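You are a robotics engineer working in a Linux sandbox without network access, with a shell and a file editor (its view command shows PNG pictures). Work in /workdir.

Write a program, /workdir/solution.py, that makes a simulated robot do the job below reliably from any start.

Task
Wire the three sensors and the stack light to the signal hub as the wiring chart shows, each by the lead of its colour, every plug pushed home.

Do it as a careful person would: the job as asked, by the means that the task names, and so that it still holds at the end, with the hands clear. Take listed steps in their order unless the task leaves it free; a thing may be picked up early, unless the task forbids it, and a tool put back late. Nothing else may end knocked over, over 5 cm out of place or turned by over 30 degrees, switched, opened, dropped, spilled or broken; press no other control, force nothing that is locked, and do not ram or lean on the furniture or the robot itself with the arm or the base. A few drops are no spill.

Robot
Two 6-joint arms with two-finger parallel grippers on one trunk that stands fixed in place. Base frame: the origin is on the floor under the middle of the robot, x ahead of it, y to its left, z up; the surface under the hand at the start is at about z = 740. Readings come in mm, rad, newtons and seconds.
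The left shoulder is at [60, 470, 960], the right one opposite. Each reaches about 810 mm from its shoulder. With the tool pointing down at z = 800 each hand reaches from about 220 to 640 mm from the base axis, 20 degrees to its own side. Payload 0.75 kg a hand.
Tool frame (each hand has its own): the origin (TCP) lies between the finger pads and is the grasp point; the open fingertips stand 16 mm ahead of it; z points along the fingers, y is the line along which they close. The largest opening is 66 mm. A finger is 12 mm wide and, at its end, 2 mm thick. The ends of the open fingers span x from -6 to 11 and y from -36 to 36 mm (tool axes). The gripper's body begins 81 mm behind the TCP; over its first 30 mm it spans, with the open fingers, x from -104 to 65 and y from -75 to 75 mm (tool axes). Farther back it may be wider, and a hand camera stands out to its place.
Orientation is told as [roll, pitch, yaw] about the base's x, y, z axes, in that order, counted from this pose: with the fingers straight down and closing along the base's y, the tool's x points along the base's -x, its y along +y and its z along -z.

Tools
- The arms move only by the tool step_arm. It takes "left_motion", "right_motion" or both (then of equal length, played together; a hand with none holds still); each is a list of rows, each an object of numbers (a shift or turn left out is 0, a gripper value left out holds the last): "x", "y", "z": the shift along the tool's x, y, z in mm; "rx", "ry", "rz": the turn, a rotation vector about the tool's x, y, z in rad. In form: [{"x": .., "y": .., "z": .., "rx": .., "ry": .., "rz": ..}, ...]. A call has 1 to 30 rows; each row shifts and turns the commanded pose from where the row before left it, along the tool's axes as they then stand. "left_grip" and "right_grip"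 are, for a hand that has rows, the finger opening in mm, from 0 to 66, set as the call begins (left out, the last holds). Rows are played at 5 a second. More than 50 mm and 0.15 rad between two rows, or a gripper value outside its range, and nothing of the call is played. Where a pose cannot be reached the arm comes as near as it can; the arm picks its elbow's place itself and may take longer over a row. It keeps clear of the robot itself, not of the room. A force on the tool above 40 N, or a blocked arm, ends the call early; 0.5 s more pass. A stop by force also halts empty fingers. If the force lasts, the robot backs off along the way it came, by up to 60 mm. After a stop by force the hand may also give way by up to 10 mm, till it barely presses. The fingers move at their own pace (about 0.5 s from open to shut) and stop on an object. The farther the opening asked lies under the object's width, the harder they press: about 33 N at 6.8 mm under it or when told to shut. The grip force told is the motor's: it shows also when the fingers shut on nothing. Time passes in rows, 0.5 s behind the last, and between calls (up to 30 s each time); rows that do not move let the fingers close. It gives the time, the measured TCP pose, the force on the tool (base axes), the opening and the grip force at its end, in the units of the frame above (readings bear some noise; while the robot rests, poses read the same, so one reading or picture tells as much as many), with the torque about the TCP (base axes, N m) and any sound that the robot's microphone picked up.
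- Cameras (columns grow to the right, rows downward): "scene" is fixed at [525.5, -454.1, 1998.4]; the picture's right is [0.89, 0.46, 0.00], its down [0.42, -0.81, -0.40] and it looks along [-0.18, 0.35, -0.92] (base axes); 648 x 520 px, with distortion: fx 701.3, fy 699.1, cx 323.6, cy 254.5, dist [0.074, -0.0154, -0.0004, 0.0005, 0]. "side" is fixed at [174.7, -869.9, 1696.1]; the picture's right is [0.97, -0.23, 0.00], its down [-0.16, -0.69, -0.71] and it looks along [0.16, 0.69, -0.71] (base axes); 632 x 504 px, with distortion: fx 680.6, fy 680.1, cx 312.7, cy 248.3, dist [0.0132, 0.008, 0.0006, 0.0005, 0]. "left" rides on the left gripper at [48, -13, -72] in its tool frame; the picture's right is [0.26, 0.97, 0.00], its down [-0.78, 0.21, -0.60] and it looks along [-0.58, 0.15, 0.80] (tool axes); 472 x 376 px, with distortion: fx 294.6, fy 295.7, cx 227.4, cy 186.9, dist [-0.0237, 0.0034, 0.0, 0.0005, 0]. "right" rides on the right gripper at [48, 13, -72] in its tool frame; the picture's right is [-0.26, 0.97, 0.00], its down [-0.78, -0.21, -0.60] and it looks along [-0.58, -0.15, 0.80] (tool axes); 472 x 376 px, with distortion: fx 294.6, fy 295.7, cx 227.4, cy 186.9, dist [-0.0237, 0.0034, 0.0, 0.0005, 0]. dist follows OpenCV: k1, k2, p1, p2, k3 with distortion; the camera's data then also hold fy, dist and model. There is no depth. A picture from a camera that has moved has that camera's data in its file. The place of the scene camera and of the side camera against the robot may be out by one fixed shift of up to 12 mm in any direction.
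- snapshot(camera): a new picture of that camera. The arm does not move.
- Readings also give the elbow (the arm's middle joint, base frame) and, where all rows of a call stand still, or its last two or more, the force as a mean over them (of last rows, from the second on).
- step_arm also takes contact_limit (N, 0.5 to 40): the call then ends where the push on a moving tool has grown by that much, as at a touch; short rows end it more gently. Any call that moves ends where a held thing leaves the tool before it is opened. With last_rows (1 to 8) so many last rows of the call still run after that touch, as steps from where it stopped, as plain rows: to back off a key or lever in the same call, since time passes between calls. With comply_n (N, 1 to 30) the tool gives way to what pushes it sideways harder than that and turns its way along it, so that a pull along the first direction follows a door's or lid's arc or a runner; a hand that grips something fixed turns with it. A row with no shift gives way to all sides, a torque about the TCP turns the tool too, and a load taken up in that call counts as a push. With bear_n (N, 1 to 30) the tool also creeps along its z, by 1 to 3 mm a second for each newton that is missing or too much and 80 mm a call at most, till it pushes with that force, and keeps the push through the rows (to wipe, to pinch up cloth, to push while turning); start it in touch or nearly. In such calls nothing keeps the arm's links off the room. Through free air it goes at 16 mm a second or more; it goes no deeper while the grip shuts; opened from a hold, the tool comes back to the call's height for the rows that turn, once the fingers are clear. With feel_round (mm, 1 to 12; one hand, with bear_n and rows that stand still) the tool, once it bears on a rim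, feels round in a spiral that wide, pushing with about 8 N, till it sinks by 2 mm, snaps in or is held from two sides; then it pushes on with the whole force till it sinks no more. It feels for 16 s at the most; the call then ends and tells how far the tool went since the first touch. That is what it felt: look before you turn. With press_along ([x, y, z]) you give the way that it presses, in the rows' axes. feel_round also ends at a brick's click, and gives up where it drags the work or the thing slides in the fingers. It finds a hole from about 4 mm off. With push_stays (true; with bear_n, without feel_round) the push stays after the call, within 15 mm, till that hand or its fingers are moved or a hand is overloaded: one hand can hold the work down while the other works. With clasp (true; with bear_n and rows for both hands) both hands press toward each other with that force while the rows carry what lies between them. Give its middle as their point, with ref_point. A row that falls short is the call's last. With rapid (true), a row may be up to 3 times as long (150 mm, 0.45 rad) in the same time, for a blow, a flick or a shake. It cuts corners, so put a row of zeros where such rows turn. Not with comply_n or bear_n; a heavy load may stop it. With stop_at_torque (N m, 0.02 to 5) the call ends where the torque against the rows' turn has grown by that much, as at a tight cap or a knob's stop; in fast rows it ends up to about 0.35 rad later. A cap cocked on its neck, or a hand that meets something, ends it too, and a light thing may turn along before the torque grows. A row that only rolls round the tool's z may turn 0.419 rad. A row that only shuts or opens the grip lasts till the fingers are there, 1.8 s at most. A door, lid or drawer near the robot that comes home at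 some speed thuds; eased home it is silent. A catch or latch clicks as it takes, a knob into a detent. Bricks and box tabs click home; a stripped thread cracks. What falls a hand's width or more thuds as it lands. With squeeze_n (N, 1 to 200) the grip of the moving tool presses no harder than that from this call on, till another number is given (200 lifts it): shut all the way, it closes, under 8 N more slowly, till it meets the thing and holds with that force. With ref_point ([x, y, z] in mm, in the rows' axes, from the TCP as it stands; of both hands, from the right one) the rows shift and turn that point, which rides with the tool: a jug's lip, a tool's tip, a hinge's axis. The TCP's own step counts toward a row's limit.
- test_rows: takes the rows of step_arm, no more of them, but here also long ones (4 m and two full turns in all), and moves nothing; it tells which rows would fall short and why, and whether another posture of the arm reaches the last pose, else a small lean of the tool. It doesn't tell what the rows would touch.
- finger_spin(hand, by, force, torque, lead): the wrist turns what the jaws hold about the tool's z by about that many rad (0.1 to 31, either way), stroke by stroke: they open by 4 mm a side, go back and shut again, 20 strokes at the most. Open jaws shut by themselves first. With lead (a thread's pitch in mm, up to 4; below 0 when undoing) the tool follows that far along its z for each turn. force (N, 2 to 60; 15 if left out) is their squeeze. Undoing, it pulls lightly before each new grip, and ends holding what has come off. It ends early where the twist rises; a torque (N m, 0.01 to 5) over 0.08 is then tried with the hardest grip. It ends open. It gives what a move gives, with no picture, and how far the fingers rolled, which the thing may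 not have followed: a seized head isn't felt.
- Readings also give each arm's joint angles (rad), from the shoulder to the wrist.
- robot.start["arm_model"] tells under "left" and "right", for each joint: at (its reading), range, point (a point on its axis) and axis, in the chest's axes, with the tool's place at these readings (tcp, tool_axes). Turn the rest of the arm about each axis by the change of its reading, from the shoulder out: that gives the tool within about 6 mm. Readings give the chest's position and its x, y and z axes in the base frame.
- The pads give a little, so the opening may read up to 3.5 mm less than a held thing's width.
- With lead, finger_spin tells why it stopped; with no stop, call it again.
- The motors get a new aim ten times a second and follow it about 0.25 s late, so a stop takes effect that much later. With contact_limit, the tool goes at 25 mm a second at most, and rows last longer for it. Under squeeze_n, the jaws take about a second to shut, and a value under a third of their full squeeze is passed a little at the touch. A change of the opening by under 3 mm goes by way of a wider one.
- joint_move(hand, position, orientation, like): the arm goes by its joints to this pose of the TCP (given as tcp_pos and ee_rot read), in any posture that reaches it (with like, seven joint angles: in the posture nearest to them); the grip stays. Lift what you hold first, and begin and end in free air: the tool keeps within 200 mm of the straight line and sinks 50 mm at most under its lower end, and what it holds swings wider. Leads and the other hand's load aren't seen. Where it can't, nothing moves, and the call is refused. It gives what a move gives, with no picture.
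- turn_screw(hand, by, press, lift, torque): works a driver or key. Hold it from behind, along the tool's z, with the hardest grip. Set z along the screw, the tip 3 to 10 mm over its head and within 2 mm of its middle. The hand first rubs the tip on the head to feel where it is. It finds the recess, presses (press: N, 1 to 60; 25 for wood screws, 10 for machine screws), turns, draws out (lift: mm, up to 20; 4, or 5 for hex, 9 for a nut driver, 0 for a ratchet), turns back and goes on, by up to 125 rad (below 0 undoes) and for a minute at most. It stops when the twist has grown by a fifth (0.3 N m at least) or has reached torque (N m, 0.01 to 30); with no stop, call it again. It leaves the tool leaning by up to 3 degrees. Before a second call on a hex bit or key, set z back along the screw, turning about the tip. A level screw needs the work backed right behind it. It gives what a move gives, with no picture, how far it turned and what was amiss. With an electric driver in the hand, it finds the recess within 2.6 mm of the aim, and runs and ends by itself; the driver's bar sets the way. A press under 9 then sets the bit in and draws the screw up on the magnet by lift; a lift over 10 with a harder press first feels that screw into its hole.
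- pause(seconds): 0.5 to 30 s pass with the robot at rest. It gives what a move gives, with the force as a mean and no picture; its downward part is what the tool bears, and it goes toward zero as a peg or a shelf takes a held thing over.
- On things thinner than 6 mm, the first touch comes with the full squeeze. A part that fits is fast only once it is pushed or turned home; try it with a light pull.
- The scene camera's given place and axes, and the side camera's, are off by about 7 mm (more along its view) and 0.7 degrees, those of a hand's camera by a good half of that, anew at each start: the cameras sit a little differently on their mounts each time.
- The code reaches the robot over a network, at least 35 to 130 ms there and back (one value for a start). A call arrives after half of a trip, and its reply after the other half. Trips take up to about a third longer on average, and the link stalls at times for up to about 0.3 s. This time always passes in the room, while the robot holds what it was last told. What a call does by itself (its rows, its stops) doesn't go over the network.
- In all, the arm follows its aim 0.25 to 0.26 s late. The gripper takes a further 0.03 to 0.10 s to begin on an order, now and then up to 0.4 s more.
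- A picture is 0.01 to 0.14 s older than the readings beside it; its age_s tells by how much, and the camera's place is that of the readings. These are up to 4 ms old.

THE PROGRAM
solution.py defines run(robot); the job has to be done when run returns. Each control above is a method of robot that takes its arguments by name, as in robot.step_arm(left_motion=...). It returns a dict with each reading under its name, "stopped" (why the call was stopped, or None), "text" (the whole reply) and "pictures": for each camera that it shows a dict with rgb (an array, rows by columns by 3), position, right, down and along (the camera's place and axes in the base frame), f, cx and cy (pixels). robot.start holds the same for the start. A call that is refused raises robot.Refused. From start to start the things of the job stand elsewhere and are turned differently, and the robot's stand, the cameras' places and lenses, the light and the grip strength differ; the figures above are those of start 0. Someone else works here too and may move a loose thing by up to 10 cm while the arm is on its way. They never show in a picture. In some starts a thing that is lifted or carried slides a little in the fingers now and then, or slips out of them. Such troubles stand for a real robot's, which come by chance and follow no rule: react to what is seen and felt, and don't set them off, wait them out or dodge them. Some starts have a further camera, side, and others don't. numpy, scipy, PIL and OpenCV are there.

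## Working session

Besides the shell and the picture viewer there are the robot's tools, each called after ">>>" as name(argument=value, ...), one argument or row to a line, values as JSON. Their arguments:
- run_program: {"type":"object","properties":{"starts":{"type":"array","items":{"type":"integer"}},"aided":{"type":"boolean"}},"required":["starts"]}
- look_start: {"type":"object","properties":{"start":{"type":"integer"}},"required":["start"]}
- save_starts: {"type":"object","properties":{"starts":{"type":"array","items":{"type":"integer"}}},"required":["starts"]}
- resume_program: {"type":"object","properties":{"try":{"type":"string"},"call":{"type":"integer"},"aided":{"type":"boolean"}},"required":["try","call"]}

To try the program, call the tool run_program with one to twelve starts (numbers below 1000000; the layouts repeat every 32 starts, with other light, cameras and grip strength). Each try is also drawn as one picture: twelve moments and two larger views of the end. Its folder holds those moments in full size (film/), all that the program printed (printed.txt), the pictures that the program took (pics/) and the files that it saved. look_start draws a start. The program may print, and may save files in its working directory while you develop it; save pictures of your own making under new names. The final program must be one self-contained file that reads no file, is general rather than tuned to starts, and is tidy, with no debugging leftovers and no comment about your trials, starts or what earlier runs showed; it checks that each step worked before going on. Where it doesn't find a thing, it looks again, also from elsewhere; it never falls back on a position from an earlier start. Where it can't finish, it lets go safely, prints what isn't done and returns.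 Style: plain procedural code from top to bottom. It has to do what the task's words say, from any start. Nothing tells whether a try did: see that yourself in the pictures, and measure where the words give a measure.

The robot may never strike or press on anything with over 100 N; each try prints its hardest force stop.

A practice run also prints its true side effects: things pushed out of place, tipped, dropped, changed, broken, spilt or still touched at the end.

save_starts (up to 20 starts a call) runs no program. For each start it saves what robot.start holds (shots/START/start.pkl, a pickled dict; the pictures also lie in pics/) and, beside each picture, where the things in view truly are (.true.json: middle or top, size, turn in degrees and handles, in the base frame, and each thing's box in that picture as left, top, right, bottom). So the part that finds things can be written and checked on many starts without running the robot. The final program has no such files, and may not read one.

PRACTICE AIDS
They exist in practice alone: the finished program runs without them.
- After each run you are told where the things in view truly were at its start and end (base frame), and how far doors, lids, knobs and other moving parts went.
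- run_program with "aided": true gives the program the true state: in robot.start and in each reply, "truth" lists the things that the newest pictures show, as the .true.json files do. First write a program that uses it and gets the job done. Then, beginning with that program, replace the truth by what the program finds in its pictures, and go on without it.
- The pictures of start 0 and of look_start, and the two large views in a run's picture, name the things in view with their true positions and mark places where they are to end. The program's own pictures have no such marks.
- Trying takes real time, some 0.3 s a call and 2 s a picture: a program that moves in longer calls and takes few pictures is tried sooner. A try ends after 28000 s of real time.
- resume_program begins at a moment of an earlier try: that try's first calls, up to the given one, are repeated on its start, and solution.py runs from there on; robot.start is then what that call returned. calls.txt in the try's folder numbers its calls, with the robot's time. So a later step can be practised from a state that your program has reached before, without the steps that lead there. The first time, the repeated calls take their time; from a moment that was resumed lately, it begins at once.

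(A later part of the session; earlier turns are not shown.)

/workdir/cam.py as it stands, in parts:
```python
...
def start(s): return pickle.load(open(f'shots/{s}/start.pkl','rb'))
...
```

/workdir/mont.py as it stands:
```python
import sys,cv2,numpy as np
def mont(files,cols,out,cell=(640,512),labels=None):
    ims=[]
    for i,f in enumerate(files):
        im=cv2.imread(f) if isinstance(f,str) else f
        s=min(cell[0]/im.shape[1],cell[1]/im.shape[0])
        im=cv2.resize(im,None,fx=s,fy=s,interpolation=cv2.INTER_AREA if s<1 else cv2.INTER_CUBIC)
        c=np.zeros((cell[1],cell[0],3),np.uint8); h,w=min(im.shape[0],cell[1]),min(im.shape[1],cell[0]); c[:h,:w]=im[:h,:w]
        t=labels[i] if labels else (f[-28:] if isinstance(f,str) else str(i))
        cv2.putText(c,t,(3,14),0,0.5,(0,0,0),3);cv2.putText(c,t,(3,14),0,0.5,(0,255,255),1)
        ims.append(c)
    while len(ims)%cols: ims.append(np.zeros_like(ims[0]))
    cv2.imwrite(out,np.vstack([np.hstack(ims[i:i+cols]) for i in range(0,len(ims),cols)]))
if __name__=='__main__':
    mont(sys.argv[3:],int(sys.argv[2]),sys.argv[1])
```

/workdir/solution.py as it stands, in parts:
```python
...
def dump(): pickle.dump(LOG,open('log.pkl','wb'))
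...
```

```bash
cd /workdir; mkdir -p src; cat > src/10_motion.py <<'E'
"""Wire three sensors and a stack light to the signal hub, as the wiring chart shows.

Lengths are in mm. A hand's pose is [x, y, z, yaw, tilt, roll] with the angles in degrees: yaw is the heading of a
held plug, tilt leans the fingertips that way, and roll turns the hand about that heading.
"""
import cv2
import numpy as np
from scipy import ndimage, sparse
from scipy.optimize import least_squares
from scipy.sparse.linalg import spsolve
from scipy.spatial.transform import Rotation

HANDS = ("left", "right")
SIDE = {"left": 1, "right": -1}
TABLE = 740.0
UP = np.array([0.0, 0.0, 1.0])
TOOL_DOWN = np.diag([-1.0, 1.0, -1.0])
JOINTS = [0, 1, 3, 4, 5, 6]
FRICTION = np.array([2.5, 20.0, 9.0, 3.7, 4.5, 4.5]) * 1e-3     # how far each joint trails its command, rad

arms = {}       # per hand: kinematic model, calibration, last readings and last command


# ---------------------------------------------------------------- kinematics

def unit(v):
    return v / np.maximum(np.linalg.norm(v, axis=-1, keepdims=True), 1e-12)


def turn(vector):
    return cv2.Rodrigues(np.asarray(vector, float))[0]


def turn_of(matrix):
    return Rotation.from_matrix(matrix).as_rotvec()


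def wrap(degrees):
    return (degrees + 180) % 360 - 180


def heading(degrees):
    return np.array([np.cos(np.radians(degrees)), np.sin(np.radians(degrees)), 0.0])


def tool_axes(pose):
    yaw, tilt, roll = np.radians(pose[3:])
    return turn([0, 0, yaw]) @ turn([roll, 0, 0]) @ turn([0, -tilt, 0]) @ TOOL_DOWN


def forward(hand, q):
    """The tool's place and axes, and each joint's axis and point, at joint angles q."""
    arm = arms[hand]
    axes, shift, joint_axes, joint_points = np.eye(3), np.zeros(3), [], []
    for axis, point, angle in zip(arm["axis"], arm["point"], q - arm["at"]):
        joint_axes.append(axes @ axis)
        joint_points.append(axes @ point + shift)
        step = turn(axis * angle)
        shift = shift + axes @ (point - step @ point)
        axes = axes @ step
    return axes @ arm["tcp"] + shift, axes @ arm["tool"], np.array(joint_axes), np.array(joint_points)


def inverse(hand, place, axes, q):
    """Joint angles near q for a tool place and axes, or None where the arm does not reach."""
    for _ in range(40):
        now, now_axes, joint_axes, joint_points = forward(hand, q)
        error = np.r_[place - now, 200 * cv2.Rodrigues(axes @ now_axes.T)[0].ravel()]
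        if np.abs(error).max() < 0.02:
            return q
        jacobian = np.c_[np.cross(joint_axes, now - joint_points), 200 * joint_axes].T
        step = np.linalg.solve(jacobian.T @ jacobian + 4 * np.eye(6), jacobian.T @ error)
        q = q + step * min(1, 0.4 / np.abs(step).max())
    return None


def joints_for(hand, pose, near=None):
    """The joint readings at which the hand truly has this pose, or None if it is out of range."""
    arm = arms[hand]
    if near is None:
        reach = pose[:3] - arm["point"][1]
        swing = -SIDE[hand] * np.arctan2(reach[1], reach[0])
        near = np.array([swing, 0.4, 1.6, 0, 1.1, swing + SIDE[hand] * np.radians(pose[3])])
    q = inverse(hand, np.asarray(pose[:3], float), tool_axes(pose), near + arm["offset"])
    if q is None:
        return None
    q = q - arm["offset"]
    return q if np.all(q > arm["range"][:, 0] + 0.04) and np.all(q < arm["range"][:, 1] - 0.04) else None


def tool_now(hand):
    """The true place and axes of the tool."""
    return forward(hand, arms[hand]["q"] + arms[hand]["offset"])[:2]


def pose_now(hand):
    place, axes = tool_now(hand)
    yaw, roll, pitch = Rotation.from_matrix(axes @ TOOL_DOWN).as_euler("ZXY", degrees=True)
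    q = arms[hand]["q"]
    about = SIDE[hand] * np.degrees(q[5] + q[3] * np.cos(q[4]) - q[0])
    return np.r_[place, about + wrap(yaw - about), -pitch, roll]


def take_readings(reply):
    for hand, arm in arms.items():
        axes = Rotation.from_euler("xyz", reply[hand + "_ee_rot"]).as_matrix() @ TOOL_DOWN
        rough = np.array(reply[hand + "_joint angles"])[JOINTS]
        fine = inverse(hand, np.array(reply[hand + "_tcp_pos"]), axes, rough)
        arm["q"] = fine if fine is not None and np.abs(fine - rough).max() < 0.01 else rough
        arm["gap"] = reply[hand + "_finger_gap"]
        arm["force"] = np.array(reply[hand + "_ft_force"])


def set_up_arms(start):
    chest, chest_axes = np.array(start["chest position"]), np.array(start["chest axes"]).T
    for hand in HANDS:
        model = start["arm_model"][hand]
        arms[hand] = {
            "at": np.array(model["at"])[JOINTS], "range": np.array(model["range"])[JOINTS],
            "axis": unit(np.array(model["axis"])[JOINTS] @ chest_axes.T),
            "point": np.array(model["point"])[JOINTS] @ chest_axes.T + chest,
            "tcp": chest_axes @ model["tcp"] + chest,
            "tool": turn(turn_of(chest_axes @ np.array(model["tool_axes"]).T)),
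            "offset": np.zeros(6), "mount_error": np.zeros(6), "lag": np.array([-FRICTION, FRICTION])}
    take_readings(start)
    for hand, arm in arms.items():
        place, axes = forward(hand, arm["q"])[:2]
        picture = start["pictures"][hand]
        arm["mount"] = axes.T @ (picture["position"] - place), axes.T @ picture_axes(picture)
        arm["command"] = arm["q"].copy()


# ---------------------------------------------------------------- moving

def play(robot, hand, commands, grip=None, **options):
    """Send a run of joint commands as rows. Returns the last reply."""
    arm = arms[hand]
    steps = [arm["command"]]
    for q in commands:
        before, after = forward(hand, steps[-1]), forward(hand, q)
        size = max(np.linalg.norm(after[0] - before[0]) / 45, np.linalg.norm(turn_of(before[1].T @ after[1])) / 0.135)
        steps += list(np.linspace(steps[-1], q, int(size) + 2)[1:])
    if grip is not None:
        options[hand + "_grip"] = float(grip)
    for first in range(0, len(steps) - 1, 30):
        frames = [forward(hand, q)[:2] for q in steps[first:first + 31]]
        rows = [dict(zip(("x", "y", "z", "rx", "ry", "rz"), map(float, [*(a.T @ (end - p)), *turn_of(a.T @ b)])))
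                for (p, a), (end, b) in zip(frames, frames[1:])]
        reply = robot.step_arm(**{hand + "_motion": rows}, **options)
        take_readings(reply)
        arm["command"] = steps[first + len(rows)]
        if reply["stopped"]:
            break
    return reply


def with_lag(hand, path):
    """Commands that lead each joint by its friction lag, so that the arm follows the joint path."""
    arm = arms[hand]
    at, lead, commands = arm["q"].copy(), np.clip(arm["command"] - arm["q"], *arm["lag"]), []
    for q in path:
        moving = np.abs(q - at) > 0.0006
        lead = np.where(moving, np.where(q > at, arm["lag"][1], arm["lag"][0]), lead)
        at = np.where(moving, q, at)
        commands.append(at + lead)
    return commands


def joint_path(hand, poses, step=35):
    """Joint readings along straight stretches through the poses, or None if one is out of range."""
    here, q, path = pose_now(hand), arms[hand]["q"], []
    for pose in poses:
        change = np.asarray(pose, float) - here
        count = int(max(np.linalg.norm(change[:3]) / step, np.linalg.norm(change[3:]) / (step / 5))) + 1
        for share in np.arange(1, count + 1) / count:
            q = joints_for(hand, here + share * change, q)
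            if q is None:
                return None
            path.append(q)
        here = here + change
    return path


def move(robot, hand, *poses, grip=None, step=35, **options):
    """Go through the poses. Returns the reply, or None if they are out of range."""
    path = joint_path(hand, poses, step)
    if path is None:
        return None
    commands = with_lag(hand, path)
    return play(robot, hand, commands + commands[-1:], grip, **options)


def settle(robot, hand, pose, within=0.7, tries=4):
    """Bring the hand to a pose in free air, learning the joints' lag on the way. Returns how far off it ends."""
    arm = arms[hand]
    for _ in range(tries):
        target = joints_for(hand, pose, arm["q"])
        if target is None or np.linalg.norm(tool_now(hand)[0] - pose[:3]) < within and np.abs(target - arm["q"]).max() < 0.008:
            break
        before = arm["q"]
        commands = with_lag(hand, joint_path(hand, [pose], 12) or [target])
        if play(robot, hand, commands + commands[-1:])["stopped"]:
            break
        lag = arm["command"] - arm["q"]
        for j in np.flatnonzero(np.abs(target - before) > 0.0006):
            way = int(target[j] > before[j])
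            short = (target[j] - arm["q"][j]) * (2 * way - 1) > 0
            if short or abs(arm["q"][j] - before[j]) > 0.001:
                arm["lag"][way, j] += np.clip(target[j] - arm["q"][j], -0.01, 0.01) * 0.8
        arm["lag"][1] = np.maximum(arm["lag"][1], arm["lag"][0] + 0.5 * FRICTION)
    return np.linalg.norm(tool_now(hand)[0] - pose[:3])


def set_grip(robot, hand, opening, rows=3, **options):
    return play(robot, hand, [arms[hand]["command"]] * rows, opening, **options)


# ---------------------------------------------------------------- cameras

def picture_axes(picture):
    return turn(turn_of(np.array([picture["right"], picture["down"], picture["along"]]).T))


def look(robot, camera):
    """A new picture, undistorted, with the joint readings that belong to it."""
    return as_view(camera, robot.snapshot(camera=camera)["pictures"][camera])


def as_view(camera, picture):
    lens = np.array([[picture["f"], 0, picture["cx"]], [0, picture.get("fy", picture["f"]), picture["cy"]], [0, 0, 1]])
    height, width = picture["rgb"].shape[:2]
    maps = cv2.initUndistortRectifyMap(lens, np.array(picture.get("dist", np.zeros(5)), float), None, lens,
                                       (width, height), cv2.CV_32FC1)
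    view = {"camera": camera, "lens": lens, "place": np.array(picture["position"], float), "axes": picture_axes(picture),
            "rgb": cv2.remap(np.ascontiguousarray(picture["rgb"]), *maps, cv2.INTER_CUBIC, borderMode=cv2.BORDER_REPLICATE)}
    if camera in arms:
        arm = arms[camera]
        axes = view["axes"] @ arm["mount"][1].T
        q = inverse(camera, view["place"] - axes @ arm["mount"][0], axes, arm["q"])
        view.update(q=arm["q"] if q is None else q, gap=arm["gap"])
        place_view(view)
    return view


def true_mount(hand, error=None):
    """The hand camera's place and axes in the tool frame."""
    error = arms[hand]["mount_error"] if error is None else error
    return arms[hand]["mount"][0] + error[:3], turn(error[3:]) @ arms[hand]["mount"][1]


def place_view(view):
    hand = view["camera"]
    place, axes = forward(hand, view["q"] + arms[hand]["offset"])[:2]
    mount = true_mount(hand)
    view.update(tool=(place, axes), place=place + axes @ mount[0], axes=axes @ mount[1])


def project(view, points):
    local = (np.asarray(points, float) - view["place"]) @ view["axes"]
    pixels = local[..., :2] / np.maximum(local[..., 2:], 1e-3)
    return pixels * np.diag(view["lens"])[:2] + view["lens"][:2, 2]


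def rays(view, pixels):
    flat = (np.asarray(pixels, float) - view["lens"][:2, 2]) / np.diag(view["lens"])[:2]
    return unit(np.concatenate([flat, np.ones_like(flat[..., :1])], -1) @ view["axes"].T)


def sample(image, pixels, outside=0.0):
    """Image values at the pixels, interpolated."""
    flat = np.clip(pixels, -1e4, 1e4).reshape(-1, 2).astype(np.float32)
    padded = np.resize(flat, (-(-len(flat) // 1024) * 1024, 2)).reshape(-1, 1024, 2)
    values = cv2.remap(np.asarray(image, np.float32), padded, None, cv2.INTER_LINEAR, borderValue=(outside,) * 3)
    return values.reshape(-1, *image.shape[2:])[:len(flat)].reshape(pixels.shape[:-1] + image.shape[2:])

E
cat > dev/rec.py <<'E'

# ---- development only
import pickle as _pk, time as _tm
np.set_printoptions(precision=2,suppress=True,linewidth=170)
_LOG=[]
class _Rec:
    def __init__(s,r): s.r=r; s.start=r.start; s.Refused=r.Refused; _LOG.append(('start',{},r.start))
    def __getattr__(s,n):
        def f(**k):
            out=getattr(s.r,n)(**k)
            o=dict(out)
            if 'pictures' in o: o['pictures']={c:{**p,'rgb':cv2.imencode('.png',np.ascontiguousarray(p['rgb']))[1]} for c,p in o['pictures'].items()}
            _LOG.append((n,k,o)); return out
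        return f
_run=run
def run(robot):
    try: _run(_Rec(robot))
    finally: _pk.dump(_LOG,open('rec.pkl','wb'))
E
cat > dev/e4.py <<'E'
def run(robot):
    set_up_arms(robot.start)
    V=[]
    def go(h,c,**k):
        r=move(robot,h,np.array(c,float),**k)
        if r is None: print('no reach',h,c);return
        print(h,c,pose_now(h)-c,r['stopped'])
    park={h:[200,SIDE[h]*430,1030,0,0,0] for h in HANDS}
    go('left',park['left'])
    for h in('right','left'):
        s=SIDE[h]
        for c in [[270,0,1020,0,0,0],[270,150,1020,0,0,0],[270,300,1020,0,0,0],[300,300,940,20,15,0],[300,180,940,-15,25,0],[300,50,940,10,30,0],[310,-40,920,-10,5,0],[310,80,880,0,20,25],[310,200,880,0,10,-25],[320,260,880,30,30,0],[330,300,960,70,10,0],[330,100,980,130,0,0],[330,100,980,-60,0,0]]:
            c=np.array(c,float)*[1,s,1,-s,1,s]
            go(h,c); V.append(look(robot,h))
        go(h,np.array([250,200,1000,0,0,0])*[1,s,1,1,1,1])
        for g in (40,15,0,66):
            set_grip(robot,h,g,4);V.append(look(robot,h))
        go(h,park[h])
    if GRIPPER:
        go('right',[300,-150,900,0,0,0])
        go('left',[300,200,950,-90,50,0]);V.append(look(robot,'left'))
        go('right',[300,-150,900,90,0,0]);V.append(look(robot,'left'))
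        set_grip(robot,'right',15,4);V.append(look(robot,'left'))
        go('right',[300,-150,900,-90,0,0]);V.append(look(robot,'left'))
        go('right',[300,-150,900,0,0,0]);V.append(look(robot,'left'))
    _pk.dump((arms,V),open('V.pkl','wb'))
GRIPPER=True
E
cat src/10_motion.py dev/e4.py dev/rec.py > solution.py
```

```text
(no output)
```

>>> run_program(
  starts=[0,1,2,3,4,5],
  aided=true,
)

```text
start 0: the program ran to its end; ended at 119 s after 84 calls; force stops 0; side effects: none; picture: runs/006_start0/film.png
truly, at the start (base frame, mm): yellow lead middle [426.0, 60.0, 743.0]; yellow plug middle [357.0, 77.0, 747.0], turned 76.0 degrees; yellow plug middle [341.0, 15.0, 747.0], turned 76.0 degrees; green lead middle [412.0, 253.0, 743.0]; green plug middle [312.0, 295.0, 747.0], turned 101.0 degrees; green plug middle [324.0, 232.0, 747.0], turned 101.0 degrees; red lead middle [372.0, -246.0, 743.0]; red plug middle [258.0, -254.0, 747.0], turned 110.0 degrees; red plug middle [280.0, -314.0, 747.0], turned 110.0 degrees; blue lead middle [390.0, -77.0, 743.0]; blue plug middle [273.0, -65.0, 747.0], turned 116.0 degrees; blue plug middle [301.0, -123.0, 747.0], turned 116.0 degrees; wiring chart middle [677.0, 7.0, 873.0], turned -81.0 degrees
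truly, at the end (base frame, mm): yellow lead middle [426.0, 60.0, 743.0]; yellow plug middle [357.0, 77.0, 747.0], turned 76.0 degrees; yellow plug middle [341.0, 15.0, 747.0], turned 76.0 degrees; green lead middle [412.0, 253.0, 743.0]; green plug middle [312.0, 295.0, 747.0], turned 101.0 degrees; green plug middle [324.0, 232.0, 747.0], turned 101.0 degrees; red lead middle [372.0, -246.0, 743.0]; red plug middle [258.0, -254.0, 747.0], turned 110.0 degrees; red plug middle [280.0, -314.0, 747.0], turned 110.0 degrees; blue lead middle [390.0, -77.0, 743.0]; blue plug middle [273.0, -65.0, 747.0], turned 116.0 degrees; blue plug middle [301.0, -123.0, 747.0], turned 116.0 degrees; wiring chart middle [677.0, 7.0, 873.0], turned -81.0 degrees
-180.  940.  -15.   25.   -0.] [-2.9   0.6  -4.    0.05  0.04 -0.36] None
right [300. -50. 940.  10.  30.  -0.] [ 0.2   1.   -4.6  -0.03 -0.32 -0.9 ] None
right [310.  40. 920. -10.   5.  -0.] [-1.   -0.1  -5.9  -0.03 -0.19 -0.68] None
right [310. -80. 880.   0.  20. -25.] [-0.    1.   -4.9   0.52 -0.46 -0.75] None
right [ 310. -200.  880.    0.   10.   25.] [-1.1   0.6   0.6  -0.   -0.22  0.46] None
right [ 320. -260.  880.   30.   30.   -0.] [-0.4   1.    0.9   0.05  0.2   0.45] None
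right [ 330. -300.  960.   70.   10.   -0.] [-0.6   0.7  -2.4   0.03  0.08  0.73] None
right [ 330. -100.  980.  130.    0.   -0.] [-0.6  -0.4  -2.7   0.12 -0.11  0.52] None
right [ 330. -100.  980.  -60.    0.   -0.] [-0.1  -1.   -3.7   0.01  0.17 -0.63] None
right [ 250 -200 1000    0    0    0] [-1.8  -2.6  -1.3  -0.11 -0.23  0.  ] None
right [200, -430, 1030, 0, 0, 0] [-0.5  -1.4   0.9   0.12  0.63  0.92] None
left [ 270.    0. 1020.   -0.    0.    0.] [ 1.   -0.8  -5.1   0.23  0.06  1.09] None
left [ 270.  150. 1020.   -0.    0.    0.] [-0.8  -2.4  -2.5  -0.29  0.    0.4 ] None
left [ 270.  300. 1020.   -0.    0.    0.] [-1.7  -2.1   0.1  -0.29  0.23 -0.46] None
left [300. 300. 940. -20.  15.   0.] [-1.3  -0.4  -1.7  -0.11 -0.5   0.  ] None
left [300. 180. 940.  15.  25.   0.] [ 0.6  -1.4  -1.8   0.03  0.1   0.52] None
left [300.  50. 940. -10.  30.   0.] [-0.5  -0.6  -3.7   0.09  0.03  0.69] None
left [310. -40. 920.  10.   5.   0.] [-0.2  -0.8  -4.8   0.11 -0.01  0.91] None
left [310.  80. 880.  -0.  20.  25.] [ 0.2  -1.3  -4.2  -0.45 -0.38  0.85] None
left [310. 200. 880.  -0.  10. -25.] [-1.1  -1.8   0.5   0.   -0.19 -0.  ] None
left [320. 260. 880. -30.  30.   0.] [-0.2  -1.1   0.9   0.12  0.08 -0.15] None
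left [330. 300. 960. -70.  10.   0.] [ 0.3  0.3 -1.2 -0.2 -0.2 -0.4] None
left [ 330.  100.  980. -130.    0.    0.] [ 1.8   1.5  -2.1  -0.   -0.4  -0.52] None
left [330. 100. 980.  60.   0.   0.] [ 1.2  -0.7  -1.6  -0.18  0.29  0.11] None
left [ 250  200 1000    0    0    0] [-0.4  -1.    0.5  -0.11 -0.11 -0.11] None
left [200, 430, 1030, 0, 0, 0] [-3.7   1.1  -1.3  -0.29  0.57 -0.57] None
right [300, -150, 900, 0, 0, 0] [ 0.6  -0.5  -4.    0.12 -0.29 -0.11] None
left [300, 200, 950, -90, 50, 0] [ 0.4  -1.4  -1.1  -0.    0.42 -0.18] None
right [300, -150, 900, 90, 0, 0] [-2.4  -2.   -1.4   0.53 -0.29  0.4 ] None
right [300, -150, 900, -90, 0, 0] [-0.8  -0.9  -2.4  -0.01  0.52 -0.29] None
right [300, -150, 900, 0, 0, 0] [-0.9   0.8   0.4  -0.12 -0.29  0.11] None

start 1: the program ran to its end; ended at 113 s after 84 calls; force stops 0; side effects: none; picture: runs/006_start1/film.png
truly, at the start (base frame, mm): yellow lead middle [448.0, -102.0, 744.0]; yellow plug middle [384.0, 6.0, 747.0], turned 59.0 degrees; yellow plug middle [352.0, -49.0, 747.0], turned 59.0 degrees; green lead middle [488.0, 152.0, 743.0]; green plug middle [420.0, 194.0, 747.0], turned 97.0 degrees; green plug middle [427.0, 131.0, 747.0], turned 97.0 degrees; red lead middle [409.0, -238.0, 743.0]; red plug middle [298.0, -264.0, 747.0], turned 119.0 degrees; red plug middle [329.0, -320.0, 747.0], turned 119.0 degrees; blue lead middle [411.0, -110.0, 743.0]; blue plug middle [296.0, -108.0, 747.0], turned 105.0 degrees; blue plug middle [313.0, -170.0, 747.0], turned 105.0 degrees
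truly, at the end (base frame, mm): yellow lead middle [448.0, -102.0, 744.0]; yellow plug middle [384.0, 6.0, 747.0], turned 59.0 degrees; yellow plug middle [352.0, -49.0, 747.0], turned 59.0 degrees; green lead middle [488.0, 152.0, 743.0]; green plug middle [420.0, 194.0, 747.0], turned 97.0 degrees; green plug middle [427.0, 131.0, 747.0], turned 97.0 degrees; red lead middle [409.0, -238.0, 743.0]; red plug middle [298.0, -264.0, 747.0], turned 119.0 degrees; red plug middle [329.0, -320.0, 747.0], turned 119.0 degrees; blue lead middle [411.0, -110.0, 743.0]; blue plug middle [296.0, -108.0, 747.0], turned 105.0 degrees; blue plug middle [313.0, -170.0, 747.0], turned 105.0 degrees; red wiping cloth middle [429.0, 548.0, 756.0], its own corners [[322.0, 586.0, 742.0], [321.0, 514.0, 741.0], [529.0, 464.0, 761.0], [428.0, 623.0, 748.0]], 35% lying open; wiring chart middle [749.0, -122.0, 873.0], turned -80.0 degrees
-180.  940.  -15.   25.   -0.] [-0.8  -0.5  -2.   -0.03  0.33 -0.52] None
right [300. -50. 940.  10.  30.  -0.] [-0.9  -1.   -4.   -0.15  0.31 -0.79] None
right [310.  40. 920. -10.   5.  -0.] [ 1.   -0.8  -5.8   0.02  0.21 -0.74] None
right [310. -80. 880.   0.  20. -25.] [ 0.1  -1.3  -7.3   0.47 -0.19 -1.21] None
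right [ 310. -200.  880.    0.   10.   25.] [-1.6  -1.3   0.8  -0.03  0.05 -0.13] None
right [ 320. -260.  880.   30.   30.   -0.] [-0.   -0.7   1.2  -0.09 -0.03  0.2 ] None
right [ 330. -300.  960.   70.   10.   -0.] [ 0.6  -0.6  -2.6   0.24 -0.32  0.28] None
right [ 330. -100.  980.  130.    0.   -0.] [ 1.5  -0.6  -4.1   0.   -0.52  0.4 ] None
right [ 330. -100.  980.  -60.    0.   -0.] [ 1.4   0.7   0.9  -0.22  0.4   0.17] None
right [ 250 -200 1000    0    0    0] [-1.6  -0.1  -0.4   0.   -0.11 -0.17] None
right [200, -430, 1030, 0, 0, 0] [-1.5  -0.1  -1.1  -0.11  0.52  0.63] None
left [ 270.    0. 1020.   -0.    0.    0.] [ 0.3  -0.6  -2.2   0.12  0.34  0.52] None
left [ 270.  150. 1020.   -0.    0.    0.] [-0.   0.   1.7 -0.  -0.  -0.4] None
left [ 270.  300. 1020.   -0.    0.    0.] [-1.6   1.2   2.4  -0.17  0.29 -0.46] None
left [300. 300. 940. -20.  15.   0.] [-2.3   0.9  -2.8  -0.1  -0.22 -0.39] None
left [300. 180. 940.  15.  25.   0.] [-2.3  -0.   -2.6   0.08  0.04  0.16] None
left [300.  50. 940. -10.  30.   0.] [-1.5   1.6  -3.5   0.2   0.03  0.69] None
left [310. -40. 920.  10.   5.   0.] [-0.3   0.3  -3.9   0.07  0.33  0.51] None
left [310.  80. 880.  -0.  20.  25.] [-0.9   0.4  -2.4  -0.25 -0.21  0.33] None
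left [310. 200. 880.  -0.  10. -25.] [-0.7  -0.4   2.1  -0.39  0.11 -0.55] None
left [320. 260. 880. -30.  30.   0.] [-0.4  -1.2   2.9   0.12  0.48 -0.35] None
left [330. 300. 960. -70.  10.   0.] [-1.6   1.3  -1.5  -0.17  0.2  -0.56] None
left [ 330.  100.  980. -130.    0.    0.] [-1.7  -0.1  -3.2  -0.   -0.11 -0.11] None
left [330. 100. 980.  60.   0.   0.] [ 0.7   0.2  -2.9  -0.01  0.4   0.29] None
left [ 250  200 1000    0    0    0] [-2.1  -0.5   1.7  -0.12  0.34 -0.52] None
left [200, 430, 1030, 0, 0, 0] [-3.    1.8   1.9  -0.02  1.09 -1.03] None
right [300, -150, 900, 0, 0, 0] [ 1.5  -1.3  -2.   -0.    0.17 -0.52] None
left [300, 200, 950, -90, 50, 0] [-1.7  -0.7   0.8  -0.09  0.42 -0.26] None
right [300, -150, 900, 90, 0, 0] [-1.5  -1.6  -3.7   0.18 -0.52  0.4 ] None
right [300, -150, 900, -90, 0, 0] [ 1.6  -0.2  -1.8   0.5   0.52 -0.11] None
right [300, -150, 900, 0, 0, 0] [-1.   -1.9  -2.4  -0.11 -0.23 -0.69] None

start 2: the program ran to its end; ended at 110 s after 84 calls; force stops 0; side effects: none; picture: runs/006_start2/film.png
truly, at the start (base frame, mm): yellow lead middle [456.0, 25.0, 743.0]; yellow plug middle [362.0, 58.0, 747.0], turned 78.0 degrees; yellow plug middle [349.0, -5.0, 747.0], turned 78.0 degrees; green lead middle [485.0, 194.0, 743.0]; green plug middle [431.0, 244.0, 747.0], turned 64.0 degrees; green plug middle [404.0, 187.0, 747.0], turned 64.0 degrees; red lead middle [444.0, -258.0, 743.0]; red plug middle [331.0, -240.0, 747.0], turned 123.0 degrees; red plug middle [366.0, -293.0, 747.0], turned 123.0 degrees; blue lead middle [469.0, -129.0, 743.0]; blue plug middle [375.0, -113.0, 747.0], turned 102.0 degrees; blue plug middle [388.0, -176.0, 747.0], turned 102.0 degrees
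truly, at the end (base frame, mm): yellow lead middle [456.0, 25.0, 743.0]; yellow plug middle [362.0, 58.0, 747.0], turned 78.0 degrees; yellow plug middle [349.0, -5.0, 747.0], turned 78.0 degrees; green lead middle [485.0, 194.0, 743.0]; green plug middle [431.0, 244.0, 747.0], turned 64.0 degrees; green plug middle [404.0, 187.0, 747.0], turned 64.0 degrees; red lead middle [444.0, -258.0, 743.0]; red plug middle [331.0, -240.0, 747.0], turned 123.0 degrees; red plug middle [366.0, -293.0, 747.0], turned 123.0 degrees; blue lead middle [469.0, -129.0, 743.0]; blue plug middle [375.0, -113.0, 747.0], turned 102.0 degrees; blue plug middle [388.0, -176.0, 747.0], turned 102.0 degrees
 940.  -15.   25.   -0.] [-0.1  -0.2  -2.1   0.05  0.1  -0.36] None
right [300. -50. 940.  10.  30.  -0.] [-0.7  -0.6  -4.4  -0.03  0.08 -0.69] None
right [310.  40. 920. -10.   5.  -0.] [ 0.4  -0.6  -6.1  -0.12 -0.01 -1.03] None
right [310. -80. 880.   0.  20. -25.] [-0.   -1.3  -5.2   0.51 -0.25 -0.83] None
right [ 310. -200.  880.    0.   10.   25.] [-0.7  -0.6   0.7   0.22  0.14  0.15] None
right [ 320. -260.  880.   30.   30.   -0.] [-1.1   0.4   1.9  -0.23  0.42  0.15] None
right [ 330. -300.  960.   70.   10.   -0.] [-0.   -0.7  -1.4   0.14 -0.32  0.4 ] None
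right [ 330. -100.  980.  130.    0.   -0.] [ 0.2  -0.7  -4.    0.   -0.11  0.4 ] None
right [ 330. -100.  980.  -60.    0.   -0.] [-0.2  -0.   -0.3   0.3   0.29 -0.17] None
right [ 250 -200 1000    0    0    0] [-1.4   0.7   0.9   0.23  0.11  0.11] None
right [200, -430, 1030, 0, 0, 0] [-1.2  -0.9   1.1   0.18  0.46  0.4 ] None
left [ 270.    0. 1020.   -0.    0.    0.] [ 1.5  -1.8  -4.    0.23 -0.    0.57] None
left [ 270.  150. 1020.   -0.    0.    0.] [-0.9  -0.1  -0.4   0.    0.11  0.11] None
left [ 270.  300. 1020.   -0.    0.    0.] [-1.8  -0.1   1.8  -0.    0.   -0.57] None
left [300. 300. 940. -20.  15.   0.] [-1.    1.2  -2.5  -0.28 -0.28 -0.  ] None
left [300. 180. 940.  15.  25.   0.] [ 0.2   0.1  -2.   -0.06  0.21  0.47] None
left [300.  50. 940. -10.  30.   0.] [-0.5   0.2  -2.6  -0.14  0.14  0.5 ] None
left [310. -40. 920.  10.   5.   0.] [-0.6  -0.6  -4.8  -0.12  0.1   0.91] None
left [310.  80. 880.  -0.  20.  25.] [ 1.    0.2  -2.9  -0.22 -0.15  0.32] None
left [310. 200. 880.  -0.  10. -25.] [ 0.2  -0.3   1.7  -0.24  0.33 -0.13] None
left [320. 260. 880. -30.  30.   0.] [-0.4  -0.1   2.7   0.06  0.2  -0.25] None
left [330. 300. 960. -70.  10.   0.] [ 1.4   0.1  -0.9  -0.19  0.08 -0.68] None
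left [ 330.  100.  980. -130.    0.    0.] [ 0.1   0.2  -3.5  -0.17 -0.29 -0.52] None
left [330. 100. 980.  60.   0.   0.] [ 1.2  -0.2  -1.2  -0.3   0.17  0.17] None
left [ 250  200 1000    0    0    0] [-0.9   1.    1.4   0.11 -0.11 -0.06] None
left [200, 430, 1030, 0, 0, 0] [-2.5   2.    1.1  -0.41  0.8  -0.8 ] None
right [300, -150, 900, 0, 0, 0] [ 0.3  -1.8  -3.2  -0.11 -0.   -0.23] None
left [300, 200, 950, -90, 50, 0] [ 0.2  -0.4  -0.1  -0.01  0.48 -0.33] None
right [300, -150, 900, 90, 0, 0] [-0.2   0.3  -0.4   0.01 -0.29  0.23] None
right [300, -150, 900, -90, 0, 0] [ 0.7  -1.8  -0.9   0.22  0.29 -0.06] None
right [300, -150, 900, 0, 0, 0] [-1.2   0.7  -1.2   0.   -0.57 -0.17] None

start 3: the program ran to its end; ended at 115 s after 84 calls; force stops 0; side effects: none; picture: runs/006_start3/film.png
truly, at the start (base frame, mm): yellow lead middle [438.0, 44.0, 743.0]; yellow plug middle [324.0, 31.0, 747.0], turned 113.0 degrees; yellow plug middle [349.0, -28.0, 747.0], turned 113.0 degrees; green lead middle [451.0, 225.0, 743.0]; green plug middle [348.0, 280.0, 747.0], turned 91.0 degrees; green plug middle [349.0, 217.0, 747.0], turned 91.0 degrees; red lead middle [453.0, -279.0, 743.0]; red plug middle [371.0, -216.0, 747.0], turned 65.0 degrees; red plug middle [345.0, -274.0, 747.0], turned 65.0 degrees; blue lead middle [412.0, -96.0, 743.0]; blue plug middle [298.0, -95.0, 747.0], turned 106.0 degrees; blue plug middle [315.0, -157.0, 747.0], turned 106.0 degrees; wiring chart middle [729.0, 27.0, 873.0], turned -92.0 degrees
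truly, at the end (base frame, mm): yellow lead middle [438.0, 44.0, 743.0]; yellow plug middle [324.0, 31.0, 747.0], turned 113.0 degrees; yellow plug middle [349.0, -28.0, 747.0], turned 113.0 degrees; green lead middle [451.0, 225.0, 743.0]; green plug middle [348.0, 280.0, 747.0], turned 91.0 degrees; green plug middle [349.0, 217.0, 747.0], turned 91.0 degrees; red lead middle [453.0, -279.0, 743.0]; red plug middle [371.0, -216.0, 747.0], turned 65.0 degrees; red plug middle [345.0, -274.0, 747.0], turned 65.0 degrees; blue lead middle [412.0, -96.0, 743.0]; blue plug middle [298.0, -95.0, 747.0], turned 106.0 degrees; blue plug middle [315.0, -157.0, 747.0], turned 106.0 degrees
-180.  940.  -15.   25.   -0.] [-0.6   0.5  -2.   -0.    0.1  -0.47] None
right [300. -50. 940.  10.  30.  -0.] [ 0.5   0.1  -6.1  -0.17 -0.09 -0.65] None
right [310.  40. 920. -10.   5.  -0.] [-0.4   0.3  -6.8  -0.16  0.1  -0.8 ] None
right [310. -80. 880.   0.  20. -25.] [-1.2  -1.   -6.1   0.27 -0.23 -0.99] None
right [ 310. -200.  880.    0.   10.   25.] [-1.7   0.7   0.7   0.05 -0.19  0.  ] None
right [ 320. -260.  880.   30.   30.   -0.] [-1.   -0.5   0.7  -0.    0.2   0.35] None
right [ 330. -300.  960.   70.   10.   -0.] [-1.5   0.4  -3.8  -0.1  -0.2   0.68] None
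right [ 330. -100.  980.  130.    0.   -0.] [-1.9  -0.5  -5.5  -0.11 -0.29  0.4 ] None
right [ 330. -100.  980.  -60.    0.   -0.] [ 0.7  -0.6  -3.5   0.01  0.52 -0.52] None
right [ 250 -200 1000    0    0    0] [-2.1  -0.6  -1.5  -0.11 -0.17 -0.29] None
right [200, -430, 1030, 0, 0, 0] [-2.   -0.3  -1.7   0.    0.57  0.4 ] None
left [ 270.    0. 1020.   -0.    0.    0.] [ 1.5  -0.3  -7.6   0.17  0.29  0.52] None
left [ 270.  150. 1020.   -0.    0.    0.] [ 0.5   1.2  -2.6  -0.11 -0.    0.11] None
left [ 270.  300. 1020.   -0.    0.    0.] [-0.3   1.2   0.3  -0.    0.11 -0.8 ] None
left [300. 300. 940. -20.  15.   0.] [ 0.1   0.2  -1.1  -0.11 -0.27 -0.  ] None
left [300. 180. 940.  15.  25.   0.] [ 0.5  -0.   -0.9   0.25  0.32 -0.1 ] None
left [300.  50. 940. -10.  30.   0.] [ 1.   -1.4   0.9   0.06  0.2   0.45] None
left [310. -40. 920.  10.   5.   0.] [ 0.6  -1.9  -7.2   0.    0.04  0.4 ] None
left [310.  80. 880.  -0.  20.  25.] [-1.1   0.1  -4.2  -0.27 -0.17  0.54] None
left [310. 200. 880.  -0.  10. -25.] [-3.   -0.6   2.9  -0.04  0.08 -0.27] None
left [320. 260. 880. -30.  30.   0.] [ 0.    0.    2.5   0.23  0.37 -0.25] None
left [330. 300. 960. -70.  10.   0.] [ 1.    0.6  -2.5  -0.09  0.31 -0.39] None
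left [ 330.  100.  980. -130.    0.    0.] [-0.3  -1.9  -4.2   0.28 -0.29 -0.29] None
left [330. 100. 980.  60.   0.   0.] [ 1.6   0.9  -0.3  -0.01  0.11  0.23] None
left [ 250  200 1000    0    0    0] [-0.1   0.4   1.   -0.    0.11 -0.4 ] None
left [200, 430, 1030, 0, 0, 0] [ 0.4   0.6   2.7  -0.01  0.8  -0.97] None
right [300, -150, 900, 0, 0, 0] [-3.6  0.2 -2.4  0.  -0.  -0.4] None
left [300, 200, 950, -90, 50, 0] [-0.3   0.2  -0.5  -0.13  0.48 -0.15] None
right [300, -150, 900, 90, 0, 0] [-0.4  -0.1   1.   -0.27  0.11  0.17] None
right [300, -150, 900, -90, 0, 0] [-1.7  -2.6  -5.    0.21  0.69 -0.4 ] None
right [300, -150, 900, 0, 0, 0] [-0.9  -0.2   0.1  -0.29 -0.29  0.11] None

start 4: the program ran to its end; ended at 112 s after 84 calls; force stops 0; side effects: none; picture: runs/006_start4/film.png
truly, at the start (base frame, mm): yellow lead middle [420.0, 29.0, 744.0]; yellow plug middle [354.0, 123.0, 748.0], turned 52.0 degrees; yellow plug middle [315.0, 73.0, 747.0], turned 51.0 degrees; green lead middle [473.0, 247.0, 743.0]; green plug middle [402.0, 301.0, 747.0], turned 67.0 degrees; green plug middle [378.0, 242.0, 747.0], turned 67.0 degrees; red lead middle [513.0, -338.0, 743.0]; red plug middle [422.0, -269.0, 747.0], turned 69.0 degrees; red plug middle [399.0, -328.0, 747.0], turned 69.0 degrees; blue lead middle [438.0, 39.0, 744.0]; blue plug middle [332.0, -3.0, 748.0], turned 127.0 degrees; blue plug middle [367.0, -43.0, 747.0], turned 121.0 degrees
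truly, at the end (base frame, mm): yellow lead middle [420.0, 29.0, 744.0]; yellow plug middle [354.0, 123.0, 748.0], turned 52.0 degrees; yellow plug middle [315.0, 73.0, 747.0], turned 51.0 degrees; green lead middle [473.0, 247.0, 743.0]; green plug middle [402.0, 301.0, 747.0], turned 67.0 degrees; green plug middle [378.0, 242.0, 747.0], turned 67.0 degrees; red lead middle [513.0, -338.0, 743.0]; red plug middle [422.0, -269.0, 747.0], turned 69.0 degrees; red plug middle [399.0, -328.0, 747.0], turned 69.0 degrees; blue lead middle [438.0, 39.0, 744.0]; blue plug middle [332.0, -3.0, 748.0], turned 127.0 degrees; blue plug middle [367.0, -43.0, 747.0], turned 121.0 degrees; wiring chart middle [721.0, -116.0, 873.0], turned -92.0 degrees
 300. -180.  940.  -15.   25.   -0.] [ 0.5   2.3  -2.3   0.11  0.04 -0.36] None
right [300. -50. 940.  10.  30.  -0.] [-1.8   0.7  -4.2  -0.23  0.02 -0.55] None
right [310.  40. 920. -10.   5.  -0.] [-0.2   0.7  -6.8   0.26 -0.01 -0.69] None
right [310. -80. 880.   0.  20. -25.] [ 0.8   0.8  -2.3   0.37  0.01 -0.51] None
right [ 310. -200.  880.    0.   10.   25.] [-1.1   0.1   0.9   0.17  0.09  0.32] None
right [ 320. -260.  880.   30.   30.   -0.] [-0.7   1.    2.5  -0.06  0.2   0.35] None
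right [ 330. -300.  960.   70.   10.   -0.] [-1.2   0.4  -2.9   0.15  0.03  0.45] None
right [ 330. -100.  980.  130.    0.   -0.] [ 0.7  -0.4  -5.5  -0.11 -0.29  0.4 ] None
right [ 330. -100.  980.  -60.    0.   -0.] [ 0.2   0.8  -1.    0.18  0.11 -0.17] None
right [ 250 -200 1000    0    0    0] [0.3  0.1  1.8  0.23 0.17 0.11] None
right [200, -430, 1030, 0, 0, 0] [-3.1   0.2   3.    0.18  0.52  1.09] None
left [ 270.    0. 1020.   -0.    0.    0.] [ 1.7  -2.1  -4.8   0.4   0.11  0.52] None
left [ 270.  150. 1020.   -0.    0.    0.] [-0.4  -0.2  -0.4   0.11 -0.11  0.  ] None
left [ 270.  300. 1020.   -0.    0.    0.] [-1.5   0.3   1.9   0.05  0.4  -0.57] None
left [300. 300. 940. -20.  15.   0.] [-1.4   0.7  -2.9  -0.02 -0.5  -0.11] None
left [300. 180. 940.  15.  25.   0.] [ 0.7  -0.1   0.    0.31  0.21  0.26] None
left [300.  50. 940. -10.  30.   0.] [ 1.1  -1.   -4.1  -0.03  0.2   0.5 ] None
left [310. -40. 920.  10.   5.   0.] [-0.1  -0.1  -5.5   0.09  0.1   0.68] None
left [310.  80. 880.  -0.  20.  25.] [ 0.4   0.3  -4.3  -0.16 -0.02  0.68] None
left [310. 200. 880.  -0.  10. -25.] [-2.   -1.8   0.8  -0.14  0.07 -0.15] None
left [320. 260. 880. -30.  30.   0.] [-1.4  -1.4   1.5  -0.03  0.48 -0.49] None
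left [330. 300. 960. -70.  10.   0.] [-0.3  -1.   -3.   -0.37  0.08 -0.39] None
left [ 330.  100.  980. -130.    0.    0.] [ 0.4  -0.8  -3.    0.11 -0.29 -0.23] None
left [330. 100. 980.  60.   0.   0.] [ 0.1   1.2  -3.3  -0.07  0.23  0.4 ] None
left [ 250  200 1000    0    0    0] [-1.9 -0.1  0.  -0.   0.  -0.4] None
left [200, 430, 1030, 0, 0, 0] [-1.6   0.8  -1.   -0.12  0.57 -0.8 ] None
right [300, -150, 900, 0, 0, 0] [-0.5  -1.4  -3.5   0.17 -0.23 -0.17] None
left [300, 200, 950, -90, 50, 0] [-0.4  -1.5   0.1  -0.28  0.54 -0.36] None
right [300, -150, 900, 90, 0, 0] [-0.1   1.1   1.3   0.3  -0.23 -0.23] None
right [300, -150, 900, -90, 0, 0] [-2.    0.5  -0.2  -0.01 -0.   -0.29] None
right [300, -150, 900, 0, 0, 0] [ 0.2   0.7  -2.9   0.29 -0.23 -0.29] None

start 5: the program ran to its end; ended at 117 s after 84 calls; force stops 0; side effects: none; picture: runs/006_start5/film.png
truly, at the start (base frame, mm): yellow lead middle [377.0, 27.0, 743.0]; yellow plug middle [292.0, 42.0, 747.0], turned 109.0 degrees; yellow plug middle [313.0, -19.0, 747.0], turned 109.0 degrees; green lead middle [356.0, 192.0, 743.0]; green plug middle [252.0, 202.0, 747.0], turned 102.0 degrees; green plug middle [265.0, 140.0, 747.0], turned 102.0 degrees; red lead middle [349.0, -270.0, 743.0]; red plug middle [239.0, -254.0, 747.0], turned 121.0 degrees; red plug middle [272.0, -309.0, 747.0], turned 121.0 degrees; blue lead middle [365.0, -126.0, 743.0]; blue plug middle [273.0, -120.0, 747.0], turned 124.0 degrees; blue plug middle [308.0, -173.0, 747.0], turned 124.0 degrees; wiring chart middle [625.0, 62.0, 873.0], turned -82.0 degrees
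truly, at the end (base frame, mm): yellow lead middle [377.0, 27.0, 743.0]; yellow plug middle [292.0, 42.0, 747.0], turned 109.0 degrees; yellow plug middle [313.0, -19.0, 747.0], turned 109.0 degrees; green lead middle [356.0, 192.0, 743.0]; green plug middle [252.0, 202.0, 747.0], turned 102.0 degrees; green plug middle [265.0, 140.0, 747.0], turned 102.0 degrees; red lead middle [349.0, -270.0, 743.0]; red plug middle [239.0, -254.0, 747.0], turned 121.0 degrees; red plug middle [272.0, -309.0, 747.0], turned 121.0 degrees; blue lead middle [365.0, -126.0, 743.0]; blue plug middle [273.0, -120.0, 747.0], turned 124.0 degrees; blue plug middle [308.0, -173.0, 747.0], turned 124.0 degrees; wiring chart middle [625.0, 62.0, 873.0], turned -82.0 degrees; red wiping cloth middle [330.0, 598.0, 756.0], its own corners [[222.0, 636.0, 742.0], [222.0, 564.0, 741.0], [429.0, 514.0, 761.0], [328.0, 673.0, 748.0]], 35% lying open; yellow tray middle [605.0, 455.0, 755.0], turned -90.0 degrees
 940.  -15.   25.   -0.] [ 2.8   0.7  -3.3  -0.23  0.27 -0.47] None
right [300. -50. 940.  10.  30.  -0.] [ 3.    1.   -7.4   0.03  0.03 -0.79] None
right [310.  40. 920. -10.   5.  -0.] [-0.7  -0.5  -7.   -0.08 -0.02 -0.57] None
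right [310. -80. 880.   0.  20. -25.] [-0.2  -0.6  -5.2   0.33 -0.12 -0.48] None
right [ 310. -200.  880.    0.   10.   25.] [ 0.    0.2   1.3   0.19 -0.03  0.44] None
right [ 320. -260.  880.   30.   30.   -0.] [-0.9  -0.2   2.3  -0.29  0.42  0.35] None
right [ 330. -300.  960.   70.   10.   -0.] [ 1.4  -0.1  -3.5  -0.03  0.03  0.39] None
right [ 330. -100.  980.  130.    0.   -0.] [ 0.2  -0.   -5.1   0.   -0.11  0.63] None
right [ 330. -100.  980.  -60.    0.   -0.] [ 0.5   0.3  -1.4   0.01  0.29  0.11] None
right [ 250 -200 1000    0    0    0] [-2.7  -2.3  -1.5  -0.   -0.11  0.11] None
right [200, -430, 1030, 0, 0, 0] [ 0.6  -3.2  -1.7   0.12  0.69  0.8 ] None
left [ 270.    0. 1020.   -0.    0.    0.] [-0.4  -3.    0.4   0.17  0.23  0.29] None
left [ 270.  150. 1020.   -0.    0.    0.] [-2.2   1.7   0.9   0.   -0.11 -0.11] None
left [ 270.  300. 1020.   -0.    0.    0.] [-4.8   1.7   1.4  -0.12  0.23 -0.57] None
left [300. 300. 940. -20.  15.   0.] [-1.8  -0.1  -3.8  -0.13 -0.5  -0.5 ] None
left [300. 180. 940.  15.  25.   0.] [-0.4   0.2  -1.9   0.25 -0.08 -0.1 ] None
left [300.  50. 940. -10.  30.   0.] [ 1.5   0.9  -3.5  -0.2  -0.09  0.2 ] None
left [310. -40. 920.  10.   5.   0.] [ 1.2  -0.5  -4.4   0.13 -0.07  0.51] None
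left [310.  80. 880.  -0.  20.  25.] [-1.    1.2  -5.3  -0.37 -0.32  0.45] None
left [310. 200. 880.  -0.  10. -25.] [-1.7  -1.5   0.2  -0.07 -0.16 -0.4 ] None
left [320. 260. 880. -30.  30.   0.] [-1.7  -0.2   1.8   0.12  0.08 -0.84] None
left [330. 300. 960. -70.  10.   0.] [-1.5  -1.2  -1.5   0.09  0.31 -0.68] None
left [ 330.  100.  980. -130.    0.    0.] [-0.5   0.2  -0.4   0.11  0.11 -0.4 ] None
left [330. 100. 980.  60.   0.   0.] [-0.3  -1.2  -3.   -0.13  0.11  0.29] None
left [ 250  200 1000    0    0    0] [-0.9   0.1   0.    0.   -0.23 -0.4 ] None
left [200, 430, 1030, 0, 0, 0] [-3.3   1.   -3.4  -0.12  0.4  -0.97] None
right [300, -150, 900, 0, 0, 0] [-0.3  -0.8  -4.9  -0.17  0.   -0.11] None
left [300, 200, 950, -90, 50, 0] [-0.4  -1.9  -0.5   0.18  0.48 -0.36] None
right [300, -150, 900, 90, 0, 0] [-1.1   2.    0.7   0.41  0.29  0.17] None
right [300, -150, 900, -90, 0, 0] [-1.4  -0.6  -1.   -0.41 -0.11 -0.11] None
right [300, -150, 900, 0, 0, 0] [ 1.1  -0.3  -3.1  -0.4   0.   -0.52] None
```

```bash
cd /workdir; python3 - <<'E'
from mont import mont
import pickle
A,V=pickle.load(open('runs/006_start2/V.pkl','rb'))
mont([v['rgb'][::-1,::-1,::-1].copy() for v in V[-5:]]+[V[14]['rgb'][:,:,::-1].copy()],3,'v/a.png',cell=(660,526))
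E
```

```text
(no output)
```

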